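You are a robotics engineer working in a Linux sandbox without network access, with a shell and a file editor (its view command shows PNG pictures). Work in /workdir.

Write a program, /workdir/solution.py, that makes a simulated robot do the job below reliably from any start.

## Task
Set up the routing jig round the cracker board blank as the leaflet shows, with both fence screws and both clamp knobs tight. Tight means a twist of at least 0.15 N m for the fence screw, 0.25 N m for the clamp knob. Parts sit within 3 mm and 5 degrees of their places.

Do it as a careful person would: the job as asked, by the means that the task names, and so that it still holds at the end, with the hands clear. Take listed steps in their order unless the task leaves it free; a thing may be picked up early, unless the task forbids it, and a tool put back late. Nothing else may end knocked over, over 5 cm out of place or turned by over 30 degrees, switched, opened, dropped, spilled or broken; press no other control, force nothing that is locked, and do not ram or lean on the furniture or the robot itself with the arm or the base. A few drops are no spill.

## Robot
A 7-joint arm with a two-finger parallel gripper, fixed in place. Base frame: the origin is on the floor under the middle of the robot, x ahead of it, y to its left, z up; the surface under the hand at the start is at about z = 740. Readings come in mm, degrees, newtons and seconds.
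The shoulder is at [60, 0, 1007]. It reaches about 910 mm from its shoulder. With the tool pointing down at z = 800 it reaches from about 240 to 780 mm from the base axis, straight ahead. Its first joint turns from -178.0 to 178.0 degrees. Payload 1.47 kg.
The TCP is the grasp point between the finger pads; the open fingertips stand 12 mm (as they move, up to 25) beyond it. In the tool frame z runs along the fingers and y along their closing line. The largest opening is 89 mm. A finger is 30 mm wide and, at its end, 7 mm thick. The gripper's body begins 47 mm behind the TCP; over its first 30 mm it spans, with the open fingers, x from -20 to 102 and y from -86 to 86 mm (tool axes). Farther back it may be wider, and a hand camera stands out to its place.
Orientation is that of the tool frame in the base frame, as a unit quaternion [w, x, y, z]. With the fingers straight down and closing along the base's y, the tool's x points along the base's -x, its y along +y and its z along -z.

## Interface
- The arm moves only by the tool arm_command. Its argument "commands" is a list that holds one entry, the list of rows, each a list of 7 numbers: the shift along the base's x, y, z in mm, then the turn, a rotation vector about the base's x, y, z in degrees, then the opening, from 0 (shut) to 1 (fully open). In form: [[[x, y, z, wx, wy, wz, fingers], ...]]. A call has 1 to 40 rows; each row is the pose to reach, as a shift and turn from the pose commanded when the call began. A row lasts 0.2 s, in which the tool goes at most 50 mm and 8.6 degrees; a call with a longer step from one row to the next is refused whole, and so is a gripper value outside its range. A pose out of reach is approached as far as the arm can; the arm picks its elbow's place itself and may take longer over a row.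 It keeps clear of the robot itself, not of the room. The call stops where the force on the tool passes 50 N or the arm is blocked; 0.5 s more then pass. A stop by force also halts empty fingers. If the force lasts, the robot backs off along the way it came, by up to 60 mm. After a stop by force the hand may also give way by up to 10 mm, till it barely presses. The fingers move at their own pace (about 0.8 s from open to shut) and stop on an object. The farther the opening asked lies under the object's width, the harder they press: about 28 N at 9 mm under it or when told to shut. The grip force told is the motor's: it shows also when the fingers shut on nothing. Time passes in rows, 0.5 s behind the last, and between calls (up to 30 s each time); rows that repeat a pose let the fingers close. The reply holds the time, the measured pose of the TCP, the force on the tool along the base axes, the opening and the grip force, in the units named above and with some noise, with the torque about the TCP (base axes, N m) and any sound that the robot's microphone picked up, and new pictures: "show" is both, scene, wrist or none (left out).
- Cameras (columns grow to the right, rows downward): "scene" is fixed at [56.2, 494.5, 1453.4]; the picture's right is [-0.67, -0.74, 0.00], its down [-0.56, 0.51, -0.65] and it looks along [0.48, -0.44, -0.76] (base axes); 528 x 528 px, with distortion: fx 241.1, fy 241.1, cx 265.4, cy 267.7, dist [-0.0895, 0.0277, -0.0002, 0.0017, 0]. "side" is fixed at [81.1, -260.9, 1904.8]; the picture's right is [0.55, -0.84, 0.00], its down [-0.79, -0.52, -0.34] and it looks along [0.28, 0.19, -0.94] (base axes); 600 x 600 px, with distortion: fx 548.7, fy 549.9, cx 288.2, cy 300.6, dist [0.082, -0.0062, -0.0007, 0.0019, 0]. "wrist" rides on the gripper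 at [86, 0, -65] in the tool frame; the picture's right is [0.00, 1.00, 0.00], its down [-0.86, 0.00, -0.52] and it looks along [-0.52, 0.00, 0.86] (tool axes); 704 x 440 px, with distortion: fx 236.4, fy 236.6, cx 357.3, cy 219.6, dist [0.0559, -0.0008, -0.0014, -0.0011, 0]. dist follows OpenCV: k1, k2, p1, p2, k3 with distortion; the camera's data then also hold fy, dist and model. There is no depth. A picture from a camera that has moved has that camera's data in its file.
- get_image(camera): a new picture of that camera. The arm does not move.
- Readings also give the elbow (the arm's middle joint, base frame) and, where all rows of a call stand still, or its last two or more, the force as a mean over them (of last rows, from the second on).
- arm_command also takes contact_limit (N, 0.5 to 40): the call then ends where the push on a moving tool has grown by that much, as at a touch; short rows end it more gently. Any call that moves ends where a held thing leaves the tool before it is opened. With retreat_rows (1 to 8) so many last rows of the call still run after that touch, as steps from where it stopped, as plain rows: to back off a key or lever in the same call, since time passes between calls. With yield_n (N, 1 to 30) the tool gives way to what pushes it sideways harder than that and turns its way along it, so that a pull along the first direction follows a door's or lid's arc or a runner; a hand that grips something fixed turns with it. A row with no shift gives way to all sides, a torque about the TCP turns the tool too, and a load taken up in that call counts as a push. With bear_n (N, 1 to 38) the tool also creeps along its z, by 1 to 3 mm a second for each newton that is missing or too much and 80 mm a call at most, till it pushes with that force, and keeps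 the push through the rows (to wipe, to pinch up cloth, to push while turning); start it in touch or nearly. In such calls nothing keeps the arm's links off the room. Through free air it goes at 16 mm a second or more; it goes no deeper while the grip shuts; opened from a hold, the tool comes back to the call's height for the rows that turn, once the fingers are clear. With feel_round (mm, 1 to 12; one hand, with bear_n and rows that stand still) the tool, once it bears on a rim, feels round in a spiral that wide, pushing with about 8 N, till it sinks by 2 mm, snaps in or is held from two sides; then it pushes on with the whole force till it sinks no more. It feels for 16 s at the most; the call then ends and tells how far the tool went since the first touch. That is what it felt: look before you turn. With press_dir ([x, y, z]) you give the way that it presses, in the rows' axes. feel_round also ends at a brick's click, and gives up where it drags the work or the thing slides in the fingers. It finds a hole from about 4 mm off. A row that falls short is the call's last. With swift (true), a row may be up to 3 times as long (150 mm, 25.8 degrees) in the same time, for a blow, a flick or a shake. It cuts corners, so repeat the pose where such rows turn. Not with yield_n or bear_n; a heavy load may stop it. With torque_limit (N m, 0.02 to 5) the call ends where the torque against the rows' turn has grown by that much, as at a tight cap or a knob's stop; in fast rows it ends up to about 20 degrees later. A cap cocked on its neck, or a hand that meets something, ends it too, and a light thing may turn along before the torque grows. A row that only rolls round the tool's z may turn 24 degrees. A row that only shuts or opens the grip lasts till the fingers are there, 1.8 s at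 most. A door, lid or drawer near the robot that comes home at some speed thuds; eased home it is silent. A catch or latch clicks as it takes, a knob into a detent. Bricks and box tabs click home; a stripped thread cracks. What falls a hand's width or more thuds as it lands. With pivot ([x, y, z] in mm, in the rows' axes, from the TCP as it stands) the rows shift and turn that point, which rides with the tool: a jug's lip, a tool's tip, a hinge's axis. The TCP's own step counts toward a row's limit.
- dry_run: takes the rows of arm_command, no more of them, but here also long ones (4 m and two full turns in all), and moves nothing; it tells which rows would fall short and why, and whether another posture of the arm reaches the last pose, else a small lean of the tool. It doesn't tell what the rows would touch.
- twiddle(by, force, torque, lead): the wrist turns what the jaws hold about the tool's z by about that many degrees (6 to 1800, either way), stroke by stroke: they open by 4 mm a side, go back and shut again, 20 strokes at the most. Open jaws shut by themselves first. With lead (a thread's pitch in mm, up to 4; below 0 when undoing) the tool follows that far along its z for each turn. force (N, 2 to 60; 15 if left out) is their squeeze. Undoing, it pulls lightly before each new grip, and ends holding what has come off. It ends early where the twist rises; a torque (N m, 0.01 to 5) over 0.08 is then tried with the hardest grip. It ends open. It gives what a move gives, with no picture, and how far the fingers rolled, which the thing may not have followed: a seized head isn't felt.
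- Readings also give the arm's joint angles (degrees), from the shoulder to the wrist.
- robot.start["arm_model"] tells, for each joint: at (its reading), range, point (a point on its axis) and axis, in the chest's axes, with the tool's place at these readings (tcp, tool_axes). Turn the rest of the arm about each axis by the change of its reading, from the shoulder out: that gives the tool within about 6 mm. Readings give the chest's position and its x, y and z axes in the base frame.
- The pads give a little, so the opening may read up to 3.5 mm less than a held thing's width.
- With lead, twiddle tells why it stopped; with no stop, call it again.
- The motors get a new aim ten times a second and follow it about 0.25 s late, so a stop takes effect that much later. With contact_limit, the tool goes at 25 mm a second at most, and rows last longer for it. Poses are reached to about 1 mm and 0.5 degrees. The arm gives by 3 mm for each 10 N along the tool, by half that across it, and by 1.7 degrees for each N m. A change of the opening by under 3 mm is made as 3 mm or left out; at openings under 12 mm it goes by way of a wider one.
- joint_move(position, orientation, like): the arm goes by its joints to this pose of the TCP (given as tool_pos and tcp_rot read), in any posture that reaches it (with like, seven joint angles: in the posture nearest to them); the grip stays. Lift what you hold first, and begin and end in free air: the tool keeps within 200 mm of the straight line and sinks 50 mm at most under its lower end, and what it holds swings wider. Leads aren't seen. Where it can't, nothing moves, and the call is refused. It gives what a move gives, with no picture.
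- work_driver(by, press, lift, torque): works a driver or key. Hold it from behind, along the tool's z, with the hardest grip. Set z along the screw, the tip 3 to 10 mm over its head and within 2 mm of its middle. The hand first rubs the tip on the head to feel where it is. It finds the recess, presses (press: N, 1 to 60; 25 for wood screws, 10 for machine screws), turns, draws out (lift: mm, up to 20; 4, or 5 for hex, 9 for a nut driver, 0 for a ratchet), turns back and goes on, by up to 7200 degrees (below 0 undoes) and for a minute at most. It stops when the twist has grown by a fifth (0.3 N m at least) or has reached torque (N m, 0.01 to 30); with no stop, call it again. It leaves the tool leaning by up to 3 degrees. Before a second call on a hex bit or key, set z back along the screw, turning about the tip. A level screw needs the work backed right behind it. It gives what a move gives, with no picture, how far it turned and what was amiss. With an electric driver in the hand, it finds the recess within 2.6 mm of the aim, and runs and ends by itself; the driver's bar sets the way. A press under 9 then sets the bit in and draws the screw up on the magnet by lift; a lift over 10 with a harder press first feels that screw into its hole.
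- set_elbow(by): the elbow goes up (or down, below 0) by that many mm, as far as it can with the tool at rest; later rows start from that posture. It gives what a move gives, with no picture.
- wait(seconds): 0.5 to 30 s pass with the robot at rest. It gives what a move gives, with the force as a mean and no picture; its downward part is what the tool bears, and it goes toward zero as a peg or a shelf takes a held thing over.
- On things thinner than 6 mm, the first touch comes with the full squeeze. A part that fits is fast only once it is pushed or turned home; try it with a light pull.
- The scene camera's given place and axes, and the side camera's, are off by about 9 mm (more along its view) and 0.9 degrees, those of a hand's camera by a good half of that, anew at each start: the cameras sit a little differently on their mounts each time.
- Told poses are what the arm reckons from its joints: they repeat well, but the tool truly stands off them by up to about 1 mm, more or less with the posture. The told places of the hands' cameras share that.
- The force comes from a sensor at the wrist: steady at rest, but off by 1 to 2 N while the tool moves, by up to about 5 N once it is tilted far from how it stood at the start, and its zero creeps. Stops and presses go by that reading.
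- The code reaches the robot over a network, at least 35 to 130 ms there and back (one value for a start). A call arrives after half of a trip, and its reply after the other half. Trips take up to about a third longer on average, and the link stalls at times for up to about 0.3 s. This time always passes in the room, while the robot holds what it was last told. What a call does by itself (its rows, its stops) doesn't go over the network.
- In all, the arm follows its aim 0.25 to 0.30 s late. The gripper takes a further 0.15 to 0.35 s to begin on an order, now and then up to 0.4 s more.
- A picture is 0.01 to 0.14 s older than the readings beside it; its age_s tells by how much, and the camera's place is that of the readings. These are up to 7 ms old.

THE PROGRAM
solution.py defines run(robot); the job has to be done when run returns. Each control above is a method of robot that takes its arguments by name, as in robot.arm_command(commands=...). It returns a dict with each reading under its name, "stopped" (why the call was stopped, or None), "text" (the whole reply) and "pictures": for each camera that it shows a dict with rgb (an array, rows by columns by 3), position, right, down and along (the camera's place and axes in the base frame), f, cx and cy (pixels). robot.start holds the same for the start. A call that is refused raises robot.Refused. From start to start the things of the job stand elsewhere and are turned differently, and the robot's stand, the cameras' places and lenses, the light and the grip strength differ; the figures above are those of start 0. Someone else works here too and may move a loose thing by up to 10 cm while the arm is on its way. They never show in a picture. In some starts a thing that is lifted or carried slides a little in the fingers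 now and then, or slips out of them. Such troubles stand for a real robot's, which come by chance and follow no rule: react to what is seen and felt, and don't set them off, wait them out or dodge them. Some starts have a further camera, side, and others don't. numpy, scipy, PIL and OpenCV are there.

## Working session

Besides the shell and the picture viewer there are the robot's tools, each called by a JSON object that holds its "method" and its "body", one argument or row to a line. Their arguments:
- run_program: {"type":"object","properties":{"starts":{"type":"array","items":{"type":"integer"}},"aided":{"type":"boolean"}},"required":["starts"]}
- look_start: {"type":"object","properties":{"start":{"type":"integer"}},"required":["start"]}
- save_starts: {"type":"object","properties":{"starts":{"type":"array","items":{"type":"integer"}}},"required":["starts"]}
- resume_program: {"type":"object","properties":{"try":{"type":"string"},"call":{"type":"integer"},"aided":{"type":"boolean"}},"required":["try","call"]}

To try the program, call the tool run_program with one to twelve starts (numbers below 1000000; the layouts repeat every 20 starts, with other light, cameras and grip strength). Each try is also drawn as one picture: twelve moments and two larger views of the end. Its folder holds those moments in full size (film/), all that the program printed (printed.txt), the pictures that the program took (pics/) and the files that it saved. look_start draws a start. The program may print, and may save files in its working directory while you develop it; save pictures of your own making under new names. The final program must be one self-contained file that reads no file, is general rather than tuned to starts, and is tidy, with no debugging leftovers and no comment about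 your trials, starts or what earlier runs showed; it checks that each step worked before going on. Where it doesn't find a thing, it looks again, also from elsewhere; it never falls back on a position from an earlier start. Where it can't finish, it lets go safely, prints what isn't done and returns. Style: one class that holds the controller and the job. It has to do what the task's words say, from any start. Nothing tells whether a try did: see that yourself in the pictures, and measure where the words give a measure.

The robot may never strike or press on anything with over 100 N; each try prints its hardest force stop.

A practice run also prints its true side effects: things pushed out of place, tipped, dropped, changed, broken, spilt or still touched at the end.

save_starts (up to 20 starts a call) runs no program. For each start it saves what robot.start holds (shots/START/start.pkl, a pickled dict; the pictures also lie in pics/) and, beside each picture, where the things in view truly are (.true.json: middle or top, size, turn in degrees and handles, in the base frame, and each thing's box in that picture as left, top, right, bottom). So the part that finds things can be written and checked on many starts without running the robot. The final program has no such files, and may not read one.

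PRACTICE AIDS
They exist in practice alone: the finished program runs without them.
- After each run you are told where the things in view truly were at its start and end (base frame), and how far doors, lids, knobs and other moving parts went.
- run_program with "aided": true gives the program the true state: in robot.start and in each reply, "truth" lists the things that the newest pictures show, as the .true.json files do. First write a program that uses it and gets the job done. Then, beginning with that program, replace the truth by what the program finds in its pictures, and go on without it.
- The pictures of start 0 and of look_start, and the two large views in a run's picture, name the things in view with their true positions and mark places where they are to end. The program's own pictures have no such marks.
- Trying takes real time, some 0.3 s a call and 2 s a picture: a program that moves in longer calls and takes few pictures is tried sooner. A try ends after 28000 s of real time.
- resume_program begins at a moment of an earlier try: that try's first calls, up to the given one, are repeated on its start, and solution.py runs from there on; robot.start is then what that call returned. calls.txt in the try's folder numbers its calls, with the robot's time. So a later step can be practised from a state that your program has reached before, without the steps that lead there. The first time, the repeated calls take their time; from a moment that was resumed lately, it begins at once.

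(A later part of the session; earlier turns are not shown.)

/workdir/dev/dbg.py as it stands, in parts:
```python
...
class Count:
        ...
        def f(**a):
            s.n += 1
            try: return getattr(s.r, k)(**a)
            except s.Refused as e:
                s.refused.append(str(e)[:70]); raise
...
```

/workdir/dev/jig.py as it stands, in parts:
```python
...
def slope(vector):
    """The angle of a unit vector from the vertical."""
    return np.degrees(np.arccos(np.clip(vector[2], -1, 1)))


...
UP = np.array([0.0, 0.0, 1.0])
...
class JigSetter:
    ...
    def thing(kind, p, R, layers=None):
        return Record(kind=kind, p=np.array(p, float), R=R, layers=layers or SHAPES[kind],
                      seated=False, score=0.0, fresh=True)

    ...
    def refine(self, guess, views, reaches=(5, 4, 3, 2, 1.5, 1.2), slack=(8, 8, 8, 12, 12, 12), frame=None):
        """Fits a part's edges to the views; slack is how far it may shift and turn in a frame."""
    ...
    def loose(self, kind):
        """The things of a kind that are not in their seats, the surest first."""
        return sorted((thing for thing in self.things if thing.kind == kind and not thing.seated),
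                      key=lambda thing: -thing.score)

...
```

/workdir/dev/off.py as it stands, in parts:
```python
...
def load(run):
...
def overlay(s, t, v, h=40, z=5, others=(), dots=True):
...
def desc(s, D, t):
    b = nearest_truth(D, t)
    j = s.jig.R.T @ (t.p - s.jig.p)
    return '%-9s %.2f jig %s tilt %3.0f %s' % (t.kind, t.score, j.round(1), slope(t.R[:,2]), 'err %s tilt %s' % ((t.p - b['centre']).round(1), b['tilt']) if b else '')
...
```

```bash
cd /workdir; sed -n 1330,1750p dev/jig.py
```

```text
        aim, guided = np.zeros(3), 0
        for probe in range(len(ring)):
            if probe % 6 == 0:
                self.settle(*self.tool_for(goal[0] + (travel + 14) * UP, goal[1]))
                rest = self.push(0)
                p, R = self.tool_for(*goal)
                self.settle(p + aim + (travel + 14) * UP, R)
                self.feel(p + aim + (travel + 4) * UP, R, 3, 2)
            if not self.holding():
                return False
            self.settle(np.r_[(p + aim)[:2], self.p[2] + 3 * bool(self.reply["stopped"] or probe % 6)], R)
            self.feel(p + aim + (travel - 4.5) * UP, R, 3.5, 0.7)
            push = self.push(rest, 1.2 * bool(self.reply["stopped"]))
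            if self.p[2] < p[2] + travel - 3.3:
                return self.sink(p + drop * UP, R, rest)
            side = np.linalg.norm(push[:2])
            guided = guided + 1 if side > max(0.35 * push[2], 1.0) and guided < 2 else 0
            aim = aim + 0.8 * push * (1, 1, 0) / side if guided else ring.pop(0)
            self.follow([(self.p + 3 * UP, R)])
        return False

    def sink(self, p, R, rest):
        """Lowers a part that has entered its seat, giving way sideways where it binds."""
        for force in (6, 9, 14, 18):
            self.follow([(self.p + 0.2 * self.push(rest, 1.2 * (force > 6)) * (1, 1, 0), self.R)])
            self.feel(np.r_[self.p[:2], p[2] - 0.6], self.R, force, 1.5)
            if self.p[2] < p[2] + (1.5 if force < 9 else 6):
                break
        self.follow([(self.p + self.push(rest) * (0.15, 0.15, 0.2), self.R)])
        return self.holding() and self.p[2] < p[2] + 8

    def let_go(self, drop=0.0):
        """Opens the hand and lifts it clear; the part is then expected under where it was held."""
        part = self.load_pose()
        self.held = None
        self.grip(self.width + 11)
        self.feel(self.p + self.rise_over(part, self.p, self.R, self.width) * UP, self.R, 12, 5)
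        part.p, part.score = part.p - drop * UP, SURE
        self.things.append(part)
        return part

    def put_down(self, goal):
        """Lays the held part on level ground; tells whether it came that far."""
        p, R = self.tool_for(*goal)
        if not self.carry(p + 25 * UP, R):
            return False
        self.feel(p + 6 * UP, R, 3, 3)
        if not self.reply["stopped"]:
            self.feel(p - 12 * UP, R, 3, 0.7)
        self.follow([(self.p + 1.2 * UP, self.R)])
        return True

    def put_aside(self):
        """Frees the hand of a part that did not go in."""
        self.feel(self.p + (HANDLING[self.held.kind].travel + 10) * UP, self.R, 25, 5)
        hold = Record(p=self.p, R=self.R, width=self.width + 2, load=self.held, drop=6)
        for poses in itertools.islice(self.clearings(self.held.kind, self.load_pose().R), 12):
            cost, *goal = self.setting(hold, poses, 30)
            if not self.holding() or (np.isfinite(cost) and self.put_down(goal)):
                return
        self.feel(self.p - 150 * UP, self.R, 3, 3)

    def recover(self, kind):
        """Looks round under the hand for a part that has left it."""
        lost = self.load_pose()
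        self.held = None
        below = np.r_[lost.p[:2], self.jig.p[2]]
        self.feel(self.p + 40 * UP, self.R, 12, 5)
        self.things.append(self.thing("lost part", below, lost.R, [(-20, 55, SHAPES[kind][0][2])]))
        views = self.look_at(below, 3, True)
        self.forget(*self.loose("lost part"))
        self.scan(views, below, (200, 200), [kind])
        return below

    def bring_to_seat(self, hold):
        """Carries the held part over its seat and feels it in; tells whether it went in."""
        key = self.held.kind == "key"
        for _ in range(3 if key else 1):
            if key:
                self.gauge()
            above = self.tool_for(hold.goal[0] + (self.travel(hold.goal) + 14) * UP, hold.goal[1])
            if self.carry(*above) and self.insert(hold.goal, hold.drop):
                return True
        return False

    def deliver(self, hold, to_seat):
        """Brings the held part to a plan's goal; tells whether it got there, and where to look for it."""
        done = self.bring_to_seat(hold) if to_seat else self.put_down(hold.goal)
        if not done and self.holding():
            self.put_aside()
        if not self.holding():
            return False, self.recover(self.held.kind)
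        return done, self.let_go(hold.drop * done).p

    # ------------------------------------------------------------------ threads

    def roll(self, angle, step, lead=0.0, **options):
        """Turns the tool about the vertical, or about a held key, clockwise below 0 and along a lead."""
        count = int(abs(angle) / step) + 1
        rows = [[0, 0, float(lead * part / 360), 0, 0, float(part), self.opening]
                for part in angle * np.arange(1, count + 1) / count]
        if self.held is not None:
            options["pivot"] = (self.key_tip() - self.p).tolist()
        self.note(self.robot.arm_command(commands=[rows], **options))

    def twist(self):
        """The torque about the vertical on the tool as it stands."""
        self.follow([(self.p, self.R)] * 2)
        return self.reply["torque"][2]

    def wind(self, torque, rest, step):
        """Turns on in small steps till the twist has twice been read; tells whether it has."""
        reached = 0
        for _ in range(30):
            twist = self.twist() - rest
            reached += twist >= torque
            if reached == 2 or self.wrist_turn(self.p, self.R) < -165:
                break
            if twist < torque:
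                self.roll(-step if twist < 0.4 * torque else -step / 2, step)
        return reached == 2

    def spin(self, part, seat):
        """Turns a screw down, or a knob tight, with the fingers; tells whether that went as it should."""
        thread, how, knob = THREADS[part.kind], HANDLING[part.kind], part.kind == "knob"
        home, opening = self.on_jig(*seat), how.width + (18 if knob else 11)
        p = home + (thread.tips + self.tip(how.width)) * UP
        out = bearing(home - self.shoulder)
        R = self.attitude(out + 120 + wrap(bearing(part.R[:, 0]) + 30 - out, 60), 0)
        if not self.fly(p + 40 * UP, R):
            return False
        self.grip(opening)
        self.settle(p + 28 * UP, R)
        done = False
        for stroke in range((12 if knob else 6) if self.feel(p, R, 4, 2) < 2.5 else 0):
            if stroke:
                self.grip(opening)
                self.roll((155 - self.wrist_turn(self.p, self.R)) // 60 * 60, 23)
            self.settle(p, self.attitude(bearing(self.R[:, 1]) + 90, 0))
            rest = self.twist()
            self.grip(0)
            if not -4 < self.width - how.width < 7:
                break
            angle = -150 - self.wrist_turn(self.p, self.R)
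            if knob:
                self.roll(angle, 10, THREAD_PITCH, torque_limit=0.2)
                done = bool(self.reply["stopped"]) and self.wind(thread.torque, rest, 4)
            else:
                self.roll(angle, 20)
                done = stroke == 5
            if done:
                break
        self.grip(opening)
        self.feel(self.p + 40 * UP, self.R, 12, 5)
        return done

    def key_arc(self, middle):
        """Turns of the held key, clockwise by tens, through which the hand can swing it at a place."""
        straight = turn("z", -self.wrist_turn(*self.tool_for(middle, np.eye(3))))
        arcs = [[]]
        for angle in range(100, -141, -10):
            R = turn("z", angle) @ straight
            if self.crowding(*self.tool_for(middle, R), (self.width, self.width), 25) == 0:
                arcs[-1].append(R)
            else:
                arcs.append([])
        return max(arcs, key=len)

    def key_bearings(self, key, eye):
        """The directions in which a held key's near end, far end and tip lie from the camera."""
        points = np.vstack([KEY_CORNERS, [(side, 0, -KEY_LENGTH) for side in (-2, 2)]])
        rays = key.p + points @ key.R.T - eye
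        seen = np.degrees(np.arctan2(-rays[:, 0], rays[:, 2]))
        return np.array([seen[:-2].min(), seen[:-2].max(), seen[-2:].min()])

    def sight_key(self, view, eye):
        """The bearings of the held key as a view shows them, and how far each can be trusted."""
        angles = np.arange(0, 85, 0.1)
        fan = eye * (1, 0, 1) + 165 * np.c_[-np.sin(np.radians(angles)), 0 * angles, np.cos(np.radians(angles))]
        pixels = self.project(view, view.p + (fan + np.array([(0, y, 0) for y in (-1, 0, 1)])[:, None]) @ view.R.T)
        orange, light = (ndimage.gaussian_filter1d(sample(image, pixels).mean(0), 3, order=1)
                         for image in (view.tints["orange"], np.float32(view.rgb.mean(2))))
        likely = np.exp(-((angles - self.key_bearings(self.held, eye)[:, None]) / 12) ** 2)
        near, far = (orange * likely[0]).argmax(), (-orange * likely[1]).argmax()
        darkening = -light * likely[2] * (angles < angles[near] - 0.8)
        steps = np.nonzero((darkening == ndimage.maximum_filter1d(darkening, 9)) & (darkening > 0.6 * darkening.max()))
        tip = steps[0].max(initial=0)
        return angles[[near, far, tip]], np.array([1.5, 3.0, 4.0 * (darkening[tip] > 1)])

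    def gauge(self):
        """Measures how the held key sits in the fingers, where it may have slid or swivelled."""
        key = self.held
        facing = self.jig.R @ turn("z", 90 * np.sign(key.R[0, 0]))
        if abs(key.R[1, 0]) > 0.5 or not self.carry(*self.tool_for(self.on_jig(0, -50, KEY_LENGTH + 25), facing)):
            return
        view = self.snap()
        eye = (view.eye - view.p) @ view.R
        seen, trust = self.sight_key(view, eye)

        def slid(x):
            return self.thing("key", key.p + (x[0], 0, x[1]), turn("y", x[2]) @ key.R)

        def misses(x, slack):
            return np.r_[trust * (self.key_bearings(slid(x), eye) - seen), x / slack]

        for slack in (0.5, 0.5, 0.5), (2, 4, 6):
            fit = least_squares(misses, np.zeros(3), args=[slack])
            if fit.cost < 4:
                break
        if (abs(fit.x) < (12, 14, 25)).all():
            self.held = slid(fit.x)

    def key_tip(self):
        key = self.load_pose()
        return key.p - KEY_LENGTH * key.R[:, 2]

    def drive(self, seat):
        """Feels the held hex key into a screw and turns it tight; tells whether it is tight."""
        head = self.on_jig(*seat) + SHAPES["screw"][0][1] * UP
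        middle, misses, strokes, tight = head + KEY_LENGTH * UP, 5, 0, False
        ring = [np.zeros(3)] + self.rings((1.6, 6), (3.0, 10), (1.0, 4), (2.3, 8), (4.2, 14))
        while ring and not tight and self.holding():
            if misses >= 5:
                self.gauge()
                arc, misses, height = self.key_arc(middle), 0, 8
                if len(arc) < 11 or not self.carry(*self.tool_for(middle + 20 * UP, arc[0])):
                    return False
            p, R = self.tool_for(middle + ring[0], arc[0])
            self.settle(p + height * UP, R)
            rest = self.twist()
            self.feel(p - 11 * UP, R, 2.5, 0.8)
            touch = self.key_tip()[2] - head[2]
            if touch > -6.5:
                self.roll(-72, 4, torque_limit=0.14, **PRESSING)
            depth = self.key_tip()[2] - head[2]
            inside = -6.5 < touch and -9 < depth < max(touch - 2.6, -2.6)
            if inside and not self.reply["stopped"] and len(arc) > 13:
                self.roll(-10 * (len(arc) - 13), 4, torque_limit=0.14, **PRESSING)
            if self.reply["stopped"] and touch > -6.5 and self.key_tip()[2] - head[2] > -9:
                self.follow([(self.p, self.R)] * 7, **dict(PRESSING, bear_n=6))
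                tight = self.wind(THREADS["screw"].torque, rest, 2)
                self.roll(3, 3)
            strokes = strokes + 1 if inside and strokes < 3 else 0
            if not strokes:
                ring.pop(0)
                misses += 1 if -6.5 < depth < 4 else 3
            height = max(touch, 0) + 6
            self.feel(self.p + (height - depth) * UP, self.R, 18, 2.5)
        self.feel(self.p + 12 * UP, self.R, 18, 4)
        return tight

    # ------------------------------------------------------------------ the job

    def in_seat(self, part, pose):
        period, miss = LOOKS[part.kind].period, part.p - pose[0]
        askew = abs(wrap(bearing(part.R[:, 0]) - bearing(pose[1][:, 0]), period)) if period >= 180 else 0
        if part.kind == "key":
            leaning = self.over_base(part.p)
            return (np.linalg.norm(miss[:2]) < 8 + 8 * leaning and -10 - 12 * leaning < miss[2] < 10
                    and (leaning or askew < 15) and slope(part.R[:, 2]) < 15)
        sink = THREADS[part.kind].sink if part.kind in THREADS else 0
        tilt = min(slope(part.R[:, 2]), slope(-part.R[:, 2]) if period == 180 else 180)
        return (np.linalg.norm(miss[:2]) < 2.7 and -3.5 - sink < miss[2] < 3.5
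                and askew < 4 and tilt < (4 if period >= 180 else 15))

    def seen_at(self, kind, pose):
        """The part of a kind as a close look shows it about a pose, however poorly."""
        old = [thing for thing in self.loose(kind) if np.linalg.norm(thing.p - pose[0]) < 15]
        views = self.look_at(pose[0], 2, is_long(kind), old[0] if old else None)
        known = self.things
        self.forget(*old)
        guesses = [self.thing(kind, pose[0] + rise * UP, turn("z", spin) @ pose[1]) for rise in (0, 4, -4)
                   for spin in range(0, 60 if kind == "knob" else 1, 15)]
        fits = [self.refine(guess, views, (3, 2, 1.5, 1.2), (3, 3, 5, 4, 4, 8)) for guess in guesses]
        self.things = known
        return max(fits, key=lambda fit: fit.score)

    def accept(self, part, pose):
        """Books a part as seated at a pose; a round one keeps the turn in which it was seen."""
        self.forget(*(thing for thing in self.loose(part.kind) if np.linalg.norm(thing.p - part.p) < 15))
        R = pose[1] if LOOKS[part.kind].period >= 180 else turn("z", bearing(part.R[:, 0]))
        part = self.thing(part.kind, pose[0], R)
        part.seated = True
        self.things.append(part)
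        if sum(thing.seated for thing in self.things if thing.kind == part.kind) == LOOKS[part.kind].count:
            self.forget(*self.loose(part.kind) if part.kind != "key" else ())
        return part

    def key_homes(self):
        """The poses of the hex key in its holder."""
        if not self.loose("key holder"):
            self.find("key")
        for holder in self.loose("key holder"):
            return [(holder.p + KEY_LENGTH * UP, turn("z", spin) @ holder.R) for spin in (0, 180)]
        raise Stuck("the hex key's holder was not found")

    def stand_key(self, poses):
        key = self.fit("key", poses)
        key.seated, key.score = False, SURE

    def relay(self, part, seats):
        """Lays a part down where it is easier to take; tells whether it was moved."""
        hold = self.plan_relay(part, seats)
        if not (hold and self.take(part, hold, True)):
            return False
        self.deliver(hold, False)
        return True

    def make_room(self, part, seats):
        """Moves what keeps the fingers from a part: the nearest small part, or for a while the hex key."""
        if part.kind == "screw" and any(self.distance(key, part.p) < 110 for key in self.loose("key")):
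            homes, berth = self.key_homes(), np.r_[seats[0][0][:2], self.jig.p[2] + KEY_LENGTH]
            self.stand_key([(berth, self.jig.R @ turn("z", spin)) for spin in range(0, 360, 45)])
            for _ in range(3):
                part = self.find(part.kind, part.p)
                if self.relay(part, seats):
                    break
            self.stand_key(homes)
            return
        others = [thing for kind in ("peg", "post", "bar", "knob", "screw") for thing in self.loose(kind)
                  if thing is not part and self.distance(thing, part.p) < 70]
        other = others and self.inspect(min(others, key=lambda thing: self.distance(thing, part.p)))
        if other:
            self.relay(other, None)

    def fit(self, kind, poses):
        """Puts a part into its seat, in one of the poses, and sees it there."""
        near, avoid, last = None, [], None
        for _ in range(12):
            part = self.find(kind, near, avoid)
            if self.in_seat(part, poses[0]):
                return self.accept(part, poses[0])
            hold = self.plan(part, poses, True)
            to_seat = hold is not None
            hold = hold or self.plan_relay(part, poses)
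            if hold is None:
                if any(np.linalg.norm(part.p - p) < 12 for p in avoid):
                    self.make_room(part, poses)
                avoid.append(part.p)
                continue
            unmoved = last is not None and np.linalg.norm(part.p - last) < 3
            last = part.p
            done, near = self.deliver(hold, to_seat) if self.take(part, hold, not unmoved) else (False, part.p)
            if not done:
                self.bad_holds.append(hold)
            elif to_seat:
                part = self.seen_at(kind, hold.goal)
                if part.score > 0.33 and self.in_seat(part, hold.goal):
                    return self.accept(part, hold.goal)
        raise Stuck(f"the {kind} did not go into its place")

    def fasten(self, kind, seat):
        """Fits a threaded part, turns it home and sees that it has gone all the way down."""
        poses, home = self.seat_poses(kind, seat), self.on_jig(*seat)
        part = self.fit(kind, poses)
        for _ in range(3):
            done = self.spin(part, seat)
            part.seated = False
            seen = self.seen_at(kind, (home, part.R))
            if seen.score < DOUBTFUL:
                part = self.fit(kind, poses)
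            elif done and -5 < seen.p[2] - home[2] < 2.7:
                self.accept(seen, (home, seen.R))
                return
            else:
                part = self.accept(seen, poses[0])
        raise Stuck(f"the {kind} could not be turned home")

    def tighten(self, seats):
        """Tightens the screws in these seats with the hex key, and sees it back in its holder."""
        for attempt in range(8):
            key, homes = self.find("key"), self.key_homes()
            if not self.in_seat(key, homes[0]):
                self.stand_key(homes)
            elif not seats:
                return
            else:
                key.p, key.R = homes[0]
                hold = self.plan(key, homes[:1], True)
                if hold and self.take(key, hold, attempt < 2):
                    seats = [seat for seat in seats if not self.drive(seat)]
                    self.deliver(hold, True)
                if hold:
                    self.bad_holds.append(hold)
        raise Stuck("the screws could not be tightened with the hex key")

    def park(self):
        """Empties the hand and takes it clear of the jig."""
        if self.holding():
            self.put_aside()
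            self.let_go()
        if self.jig is not None and not self.fly(*self.overhead()):
            self.feel(self.p + 100 * UP, self.R, 8, 5)

    def do_step(self, kind, seats):
        for seat in seats:
            if kind in THREADS:
                self.fasten(kind, seat)
            else:
                self.fit(kind, self.seat_poses(kind, seat))
        if kind == "screw":
            self.tighten(seats)

    def work(self):
        done = 0
        try:
            self.find_base()
            self.survey(self.calibrate())
            for kind, seats in STEPS:
                self.do_step(kind, seats)
                done += 1
        except (Stuck, self.robot.Refused) as trouble:
            print(f"Stopped: {trouble}. Not done: {', '.join(kind for kind, _ in STEPS[done:])}.")
        else:
            print("The jig is set up, with both screws and both knobs tight.")
        self.park()


def run(robot):
    JigSetter(robot).work()
```

```bash
cd /workdir; cat dev/off.py dev/show.py dev/o44.py dev/o45.py; cat dev/dbg.py; ls runs | tail -15
```

```text
import pickle, sys, importlib
sys.path.insert(0,'/workdir/dev')
from jig import *
import jig
from cam import save, grid
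np.set_printoptions(suppress=True, precision=2, linewidth=170)
class Fake:
    start = pickle.load(open('/workdir/shots/0/start.pkl','rb'))
    class Refused(Exception): pass
def load(run):
    D = pickle.load(open(f'/workdir/runs/{run}/log.pkl','rb'))
    f = Fake()
    if 'start' in D: f.start = D['start']
    s = JigSetter(f); s.mount=D['mount']; s.cast=D['cast']; s.jig=D['jig']; s.things=D['things']; s.floors=D['floors']
    import glob; files = sorted(glob.glob(f'/workdir/runs/{run}/pics/*_wrist.png'), key=lambda f: int(f.split('/')[-1].split('_')[0]))[1:]
    class V:
        c = {}
        def __len__(self): return len(D['log'])
        def __getitem__(self, i):
            if i not in self.c:
                v = Record(**D['log'][i]); v.rgb = (v.rgb if 'rgb' in D['log'][i] else cv2.imread(files[i])[..., ::-1]).astype(np.uint8); s.aim(v); s.prepare(v); self.c[i] = v
            return self.c[i]
    return s, V(), D
def overlay(s, t, v, h=40, z=5, others=(), dots=True):
    c = s.project(v, t.p); M = np.array([[z,0,z*(h-c[0])],[0,z,z*(h-c[1])]])
    im = np.clip(cv2.warpAffine(v.rgb, M, (int(2*h*z),int(2*h*z)), flags=cv2.INTER_CUBIC),0,255).astype(np.uint8)
    if dots:
        E, sil = s.visible_edges(t, v, list(others))
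        if len(E):
            px = s.project(v, t.p + E[:, :3] @ t.R.T)
            for q, k in zip(px*z + M[:,2], sil):
                cv2.circle(im, (int(round(q[0])), int(round(q[1]))), 1 if z>2 else 0, (255,0,255) if k else (0,255,255), -1)
    return im
def nearest_truth(D, t):
    L = D['T'].get(t.kind) if 'T' in D else [o for v in D['log'] for o in v['truth'] or [] if o['name'].split()[-1] == t.kind]
    return L and min(L, key=lambda o: np.linalg.norm(t.p - o['centre']))
def desc(s, D, t):
    b = nearest_truth(D, t)
    j = s.jig.R.T @ (t.p - s.jig.p)
    return '%-9s %.2f jig %s tilt %3.0f %s' % (t.kind, t.score, j.round(1), slope(t.R[:,2]), 'err %s tilt %s' % ((t.p - b['centre']).round(1), b['tilt']) if b else '')
def rescan(s, V, D, i, kinds=None):
    n,m,sp,k,st = D['scans'][i]; s.things, s.floors = pickle.loads(st)
    s.scan([V[j] for j in n], m, sp, kinds or k)
    return [V[j] for j in n], m
from off import *
import time
def tl(R): return np.degrees(np.arcsin(np.clip(-R[2,0],-1,1)))
def show(s,h):
    if h is None: return 'None'
    ax=h.goal[1]@h.load.R.T
    return 'cost %.1f tilt %.0f wrist %.0f open %.0f/%.0f load %s drop %.1f gap %.1f -> tilt %.0f wrist %.0f at %s'%(h.cost,tl(h.R),s.wrist_turn(h.p,h.R),h.opening,h.width,h.load.p.round(1),h.drop,h.gap,tl(ax),s.wrist_turn(h.goal[0],ax),(s.jig.R.T@(h.goal[0]-s.jig.p)).round(0))
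from show import *
rows=[]
for run,k in (('024_start210',7),('024_start219',10),('024_start214',14),('024_start208',17),('024_start214',8),('024_start202',9)):
    s,V,D=load(run); vs,m=rescan(s,V,D,k,['key'])
    o=[o for v in vs for o in v.truth if 'key' in o['name']][0]; c=np.array(o['centre'])
    print(run,k,[desc(s,D,t)[:50] for t in s.loose('key')],'truth',s.jig.R.T@(c-s.jig.p),{k:o[k] for k in o if k not in('name','centre','box')})
    t=(s.loose('key') or [s.thing('key',c,np.eye(3))])[0]
    rows.append(np.vstack([overlay(s,t,v,70,1.5,dots=bool(s.loose('key'))) for v in vs[:3]]))
cv2.imwrite('/tmp/f.png',np.hstack(rows)[...,::-1])
from show import *
import glob
img=np.full((600,900,3),255,np.uint8)
def put(r,b,c):
    for x,y in zip(r,b):
        u,v=int((x+0.1)*600),int((0.4-y)*300)
        if 0<=u<900 and 0<=v<600: img[v,u]=c
for run in sorted(glob.glob('/workdir/runs/02[34]_*')):
    run=run.split('/')[-1]; s,V,D=load(run); s.things,s.floors=pickle.loads(D['scans'][1][4])
    ks=s.loose('key'); fe=s.loose('fence'); bl=s.loose('blank')
    seated=s.thing('fence',s.on_jig(0,43.5,10),s.jig.R)
    idx=D['scans'][0][0]; later=[i for n,kind,pose,st in D['seens'] if kind in('screw','fence') for i in (n,n+1)][:6]
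    kv=[i for sc in D['scans'][1:] if np.linalg.norm(sc[1]-ks[0].p)<5 for i in sc[0]][:3] if ks else []
    for things,ids,col in ((ks,idx+kv,(255,120,0)),([seated],later,(200,0,200)),(bl,idx,(0,150,0))):
        for t in things[:1]:
            L,W=t.layers[0][2][2:4]; top=9 if t.kind=='key' else 10
            P=s.plane(t.p+top*UP,t.R,L-7,W-7 if t.kind!='key' else 3,4 if t.kind=='key' else 9).reshape(-1,3)
            if t.kind=='key': P=np.vstack([P,P-9*UP])
            for i in ids:
                v=V[i]; px=s.project(v,P); ok=s.in_picture(v,px)&(sample(v.open,px[None])[0]>0)&(np.linalg.norm(P-v.eye,axis=1)<450)
                if ok.sum()<3: continue
                logs=np.log(sample(cv2.GaussianBlur(v.rgb.astype(np.float32),(0,0),0.7),px[ok][None])[0]+6)
                put(logs[:,0]-logs[:,1]-s.cast[0],logs[:,2]-logs[:,1]-s.cast[1],col)
for x in np.arange(0,1.4,0.2): cv2.line(img,(int((x+.1)*600),0),(int((x+.1)*600),600),(200,200,200)); cv2.putText(img,'%.1f'%x,(int((x+.1)*600),590),0,0.4,(0,0,0))
for y in np.arange(0.2,-1.6,-0.2): cv2.line(img,(0,int((.4-y)*300)),(900,int((.4-y)*300)),(200,200,200)); cv2.putText(img,'%.1f'%y,(0,int((.4-y)*300)),0,0.4,(0,0,0))
cv2.imwrite('/tmp/f.png',img[...,::-1])


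import pickle, time, traceback
np.set_printoptions(suppress=True, precision=1, linewidth=200)
def tl(R): return np.degrees(np.arcsin(np.clip(-R[2, 0], -1, 1)))
class Count:
    def __init__(s, robot): s.r = robot; s.n = 0; s.start = robot.start; s.Refused = robot.Refused; s.refused = []
    def __getattr__(s, k):
        def f(**a):
            s.n += 1
            try: return getattr(s.r, k)(**a)
            except s.Refused as e:
                s.refused.append(str(e)[:70]); raise
        return f
class Dbg(JigSetter):
    def __init__(s, robot):
        s.T = {}; s.log = []; s.t0 = time.time(); s.scans = []; s.now = []; s.gauges = []; s.ev = open('ev.txt', 'w', buffering=1); s.plans = []
        s.stats = []; s.seens = []
        super().__init__(Count(robot))
    def say(s, *a): print('#%d %ds' % (s.robot.n, s.reply.get('clock', 0)), *a, file=s.ev)
    def J(s, p): return (s.jig.R.T @ (p - s.jig.p)).round(1)
    def note(s, r):
        if r.get('truth') and r.get('pictures'): s.now = r['truth']
        super().note(r)
        if r.get('stopped') and 'as much as was asked' not in r['stopped']: s.say('   STOP', r['stopped'], s.force)
        if 'twid' in r.get('text', '') or 'rolled' in r.get('text', ''): s.say('   TW', ' | '.join(l for l in r['text'].split('\n') if 'roll' in l or 'stop' in l or 'sound' in l), s.J(s.p), 'j7', s.joints[6])
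        elif 'sound' in r.get('text', ''): s.say('   SOUND', [l for l in r['text'].split('\n') if 'sound' in l])
        return r
    def snap(s):
        v = super().snap(); v.n = len(s.log)
        s.log.append({k: x for k, x in vars(v).items() if k not in ('tints', 'smooth', 'open', 'rgb')})
        s.log[-1]['truth'] = s.reply.get('truth')
        return v
    def state(s): return pickle.dumps((s.things, s.floors))
    def scan(s, views, middle, span, kinds):
        s.scans.append(([v.n for v in views], middle, span, list(kinds), s.state()))
        super().scan(views, middle, span, kinds)
        if span[0] > 100: s.say('  scan', len(s.scans) - 1, s.J(middle), span, ' '.join('%s:%s' % (k, ','.join('%.2f' % t.score for t in s.loose(k))) for k in kinds))
    def err(s, t, back=3):
        L = [o for v in s.log[-back:] for o in v['truth'] or [] if o['name'].split()[-1] == t.kind]
        if not L: return ''
        b = min(L, key=lambda o: np.linalg.norm(t.p - o['centre']))
        return 'err %s t%s' % ((t.p - b['centre']).round(1), b['tilt'])
    def d(s, t, back=3): return 'None' if t is None else '%s %.2f %s t%.0f y%.1f %s' % (t.kind, t.score, s.J(t.p), slope(t.R[:, 2]), bearing(s.jig.R.T @ t.R[:, 0]), s.err(t, back))
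    def inspect(s, part):
        k = len(s.scans); r = super().inspect(part)
        s.say(' inspect', k, s.d(r) if r else 'NONE for ' + s.d(part)); return r
    def deliver(s, h, to_seat):
        s.stats.append(s.held.kind[:2] + ('' if to_seat else '>'))
        return super().deliver(h, to_seat)
    def drive(s, seat):
        s.tw = []; s.driving = s.on_jig(*seat) + 17 * UP; s.say('  drive', seat, 'arc', len(s.key_arc(s.driving + 87 * UP)), 'tilt %.0f' % tl(s.R))
        r = super().drive(seat); s.driving = None; s.say('  drive', r, ' '.join(s.tw)); s.stats.append('D' if r else 'NODRIVE'); return r
    driving = None
    def tipat(s):
        k = s.load_pose(); return str(s.jig.R.T @ (k.p - 87 * k.R[:, 2] - s.driving)).replace('  ', ' ').replace('[ ', '[')
    def plan_relay(s, part, seat):
        s.plans.append((part, seat, s.state())); r = super().plan_relay(part, seat)
        if r is None: s.say(' NO PLAN', len(s.plans) - 1); s.stats.append('noplan')
        return r
    def has_moved(s, part):
        r = super().has_moved(part)
        if r: s.say('  MOVED?', len(s.log) - 1, s.err(part, 1)); s.stats.append('moved')
        return r
    def take(s, part, hold, check):
        h = hold; ax = h.goal[1] @ h.load.R.T
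        s.say('  take cost %.1f tilt %.0f wr %.0f open %.0f/%.0f load %s drop %.1f gap %.1f -> tilt %.0f wr %.0f %s' % (h.cost, tl(h.R), s.wrist_turn(h.p, h.R), h.opening, h.width, h.load.p, h.drop, h.gap, tl(ax), s.wrist_turn(h.goal[0], ax), s.J(h.goal[0]).round()))
        s.hold = hold; r = super().take(part, hold, check)
        if not r: s.say('  take FAILED'); s.stats.append('notaken')
        return r
    def grip(s, w):
        super().grip(w)
        if w == 0 and getattr(s, 'hold', None) is not None and np.linalg.norm(s.p - s.hold.p) < 8:
            s.say('  gripped %.1f off %s F %s' % (s.width, (s.p - s.hold.p), s.force))
    def gauge(s):
        a = s.held; n = len(s.log); super().gauge(); b = s.held
        tip = lambda k: k.p - 87 * k.R[:, 2]
        o = [o for o in (s.log[-1]['truth'] or []) if 'key' in o['name']]
        s.gauges.append((len(s.log) - 1, a, b))
        s.say('  gauge', len(s.log) > n and n, 'c', a.p, b.p - a.p, 'tip', tip(b) - tip(a), o and 'mid err %s t%s' % ((b.p - 39 * b.R[:, 2] - (o[0]['centre'] - s.p) @ s.R), o[0]['tilt']))
    def fly(s, p, R, untangle=True):
        if not untangle: s.say('   untangled', s.J(s.p), s.joints)
        r = super().fly(p, R, untangle)
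        if not r and untangle and s.jig is not None and s.inverse(p, R) is not None: s.say('   fly failed', s.J(s.p), s.J(p), 'tilt %.0f wr %.0f' % (tl(R), s.wrist_turn(p, R)), len(s.robot.refused)); s.robot.refused = []
        return r
    def carry(s, p, R):
        r = super().carry(p, R)
        if not r: s.say('  carry FAILED', s.J(s.p), s.J(p), s.width)
        return r
    def insert(s, goal, drop):
        s.goal = goal; s.probes = []; r = super().insert(goal, drop)
        s.say('  insert', r, ' '.join(s.probes)); s.stats.append(str(len(s.probes)) if r else 'NOTIN'); s.goal = None
        return r
    def push(s, rest, depth=0.0):
        r = super().push(rest, depth)
        if getattr(s, 'goal', None) is not None and s.held is not None and np.ndim(rest):
            s.probes.append(('%s%s' % (s.jig.R.T @ (s.load_pose().p - s.goal[0]), (s.jig.R.T @ r).round())).replace('. ', ' ').replace('.]', ']').replace('  ', ' ').replace('[ ', '['))
        return r
    def recover(s, kind):
        s.say('  LOST', kind, s.J(s.p)); s.stats.append('LOST'); return super().recover(kind)
    def put_aside(s):
        s.say('  put aside'); return super().put_aside()
    def fit(s, kind, poses):
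        s.say('==', kind, s.J(poses[0][0]), '%ds real' % (time.time() - s.t0)); return super().fit(kind, poses)
    def spin(s, part, seat):
        s.tw = []; r = super().spin(part, seat); s.say('  spin', r, ' '.join(s.tw)); s.stats.append('T' if r else 'NOTTIGHT'); return r
    tw = []
    def roll(s, angle, step, lead=0.0, **o):
        a = s.wrist_turn(s.p, s.R); w = s.width; t = s.driving is not None and s.tipat(); super().roll(angle, step, lead, **o)
        if angle < -9 and t: s.tw.append('%s>%s%.0f%s' % (t, s.tipat(), s.wrist_turn(s.p, s.R) - a, '!' if s.reply['stopped'] else ''))
        elif angle < -20: s.tw.append('[%.0f w%.1f>%.1f T%.2f%s]' % (s.wrist_turn(s.p, s.R) - a, w, s.width, s.reply['torque'][2], '!' if s.reply['stopped'] else ''))
    def twist(s):
        r = super().twist(); s.tw.append('%.2f' % r); return r
    def seen_at(s, kind, pose):
        s.seens.append((len(s.log), kind, pose, s.state())); r = super().seen_at(kind, pose)
        s.say(' seen_at', len(s.seens) - 1, s.d(r, 2), 'miss', s.jig.R.T @ (r.p - pose[0])); return r
    def find(s, *a):
        if time.time() - s.t0 > CAP: raise TimeoutError()
        return super().find(*a)
    def save(s):
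        pickle.dump(dict(log=s.log, scans=s.scans, mount=s.mount, cast=s.cast, jig=s.jig, things=s.things, floors=s.floors, gauges=s.gauges, plans=s.plans, seens=s.seens,
                         start={k: v for k, v in s.robot.start.items() if k != 'pictures'}), open('log.pkl', 'wb'))


CAP = 7000
def run(robot):
    s = Dbg(robot)
    try:
        job(s) if 'job' in globals() else s.work()
    except Exception:
        traceback.print_exc(file=s.ev); print(traceback.format_exc()[-400:])
    finally:
        s.save(); s.say('END %ds real' % (time.time() - s.t0), ' '.join(s.stats))
023_start109
023_start110
023_start111
023_start113
023_start119
024_start200
024_start201
024_start202
024_start205
024_start207
024_start208
024_start210
024_start212
024_start214
024_start219
```

```bash
cd /workdir/dev; sed -i 's/for i in ids:/for i in [i for i in ids if i<len(V)]:/' o45.py; time python o45.py; cat > o46.py <<'E'
from show import *
rows=[]
for run in ('024_start200','024_start201','024_start205','024_start207','024_start212'):
    s,V,D=load(run)
    for k,sc in enumerate(D['scans']):
        if 'key' in sc[3] and sc[2][0]<100:
            s.things,s.floors=pickle.loads(sc[4]); ks=s.loose('key')
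            if ks and np.linalg.norm(ks[0].p-sc[1])<5:
                vs=[V[j] for j in sc[0]]; f=s.refine(ks[0],vs)
                tr=[o for v in vs for o in v.truth if 'key' in o['name'] or 'holder' in o['name']]
                print(run,k,desc(s,D,f)[:50],'tilt %.1f'%slope(f.R[:,2]),'at55',s.jig.R.T@(f.p-55*f.R[:,2]-s.jig.p),[(o['name'],o['centre'],o['tilt']) for o in tr[:1]])
                h=s.loose('key holder')[0]
                rows.append(np.vstack([overlay(s,s.thing('key holder',h.p+20*UP,h.R),v,50,2,dots=False) for v in vs[:3]]))
cv2.imwrite('/tmp/g.png',np.hstack(rows[:8])[...,::-1])
E
python o46.py
```

```text
024_start200 5 key       0.78 jig [475.2  34.9  76.1] tilt   1 er tilt 1.2 at55 [474.78  33.83  21.08] [('orange tee hex key', [495.0, -470.0, 797.0], 0)]
024_start200 6 key       0.76 jig [471.4  34.7  76.4] tilt   4 er tilt 3.9 at55 [475.08  34.38  21.53] [('orange tee hex key', [495.0, -468.0, 797.0], 3)]
024_start201 5 key       0.82 jig [475.1  35.6  76.3] tilt   1 er tilt 1.1 at55 [475.09  34.61  21.31] [('orange tee hex key', [495.0, -470.0, 797.0], 0)]
024_start201 6 key       0.81 jig [471.6  36.2  76.2] tilt   3 er tilt 3.4 at55 [474.73  35.3   21.27] [('orange tee hex key', [495.0, -469.0, 797.0], 3)]
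024_start205 5 key       0.83 jig [483.1  39.   76. ] tilt   1 er tilt 0.8 at55 [483.02  38.24  21.03] [('orange tee hex key', [549.0, -578.0, 797.0], 0)]
024_start205 7 key       0.61 jig [ 92.9 -69.6  10.1] tilt  90 er tilt 90.2 at55 [ 44.55 -43.37  10.27] [('orange tee hex key', [459.0, -154.0, 770.0], 90)]
024_start205 8 key       0.59 jig [ 93.1 -69.6  10.1] tilt  91 er tilt 90.5 at55 [ 44.62 -43.54  10.63] [('orange tee hex key', [459.0, -154.0, 770.0], 90)]
024_start205 9 key       0.59 jig [  0.  -54.1  10.3] tilt  91 er tilt 90.8 at55 [-53.21 -40.22  11.02] [('orange tee hex key', [466.0, -57.0, 770.0], 90)]
024_start205 10 key       0.81 jig [483.3  36.3  76.2] tilt   3 er tilt 2.8 at55 [483.3   38.99  21.25] [('orange tee hex key', [548.0, -578.0, 797.0], 2)]
024_start205 11 key       0.80 jig [  0.7 -55.5  87. ] tilt   0 er tilt 0.4 at55 [  1.09 -55.56  32.05] [('orange tee hex key', [455.0, -96.0, 808.0], 0)]
024_start205 12 key       0.71 jig [  0.8 -55.3  86.8] tilt   0 er tilt 0.5 at55 [  1.26 -55.29  31.82] [('orange tee hex key', [455.0, -96.0, 808.0], 0)]
024_start205 13 key       0.02 jig [484.1  36.7  77.2] tilt   4 er tilt 3.9 at55 [482.39  40.08  22.35] [('orange tee hex key', [533.0, -593.0, 759.0], 90)]
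024_start205 15 key       0.49 jig [489.7 -15.2   2.4] tilt  87 er tilt 87.2 at55 [502.48  38.2   -0.31] [('orange tee hex key', [533.0, -593.0, 759.0], 90)]
024_start205 17 key       0.43 jig [490.  -14.5   2.1] tilt  93 er tilt 92.7 at55 [502.8   38.89   4.72] [('orange tee hex key', [533.0, -593.0, 759.0], 90)]
024_start205 18 key       0.60 jig [-78.8 -56.3  10.2] tilt  89 er tilt 89.4 at55 [-117.91  -17.65    9.68] [('orange tee hex key', [481.0, 12.0, 770.0], 90)]
024_start205 19 key       0.83 jig [486.   37.9  76.2] tilt   2 er tilt 2.5 at55 [484.11  39.32  21.3 ] [('orange tee hex key', [549.0, -579.0, 797.0], 2)]
024_start207 5 key       0.87 jig [477.1  50.3  75.5] tilt   1 er tilt 0.9 at55 [476.71  49.64  20.47] [('orange tee hex key', [560.0, -522.0, 797.0], 0)]
024_start207 6 key       0.84 jig [480.   52.   75.8] tilt   3 er tilt 2.8 at55 [477.79  50.57  20.88] [('orange tee hex key', [561.0, -523.0, 797.0], 3)]
024_start212 6 key       0.70 jig [474.8  35.   75.7] tilt   2 er tilt 2.4 at55 [474.56  32.79  20.74] [('orange tee hex key', [545.0, -520.0, 797.0], 0)]
024_start212 7 key       0.72 jig [477.2  33.9  75.9] tilt   4 er tilt 3.6 at55 [474.42  36.09  20.97] [('orange tee hex key', [544.0, -520.0, 797.0], 2)]
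real	0m21.085s
user	0m18.008s
sys	0m2.452s
```

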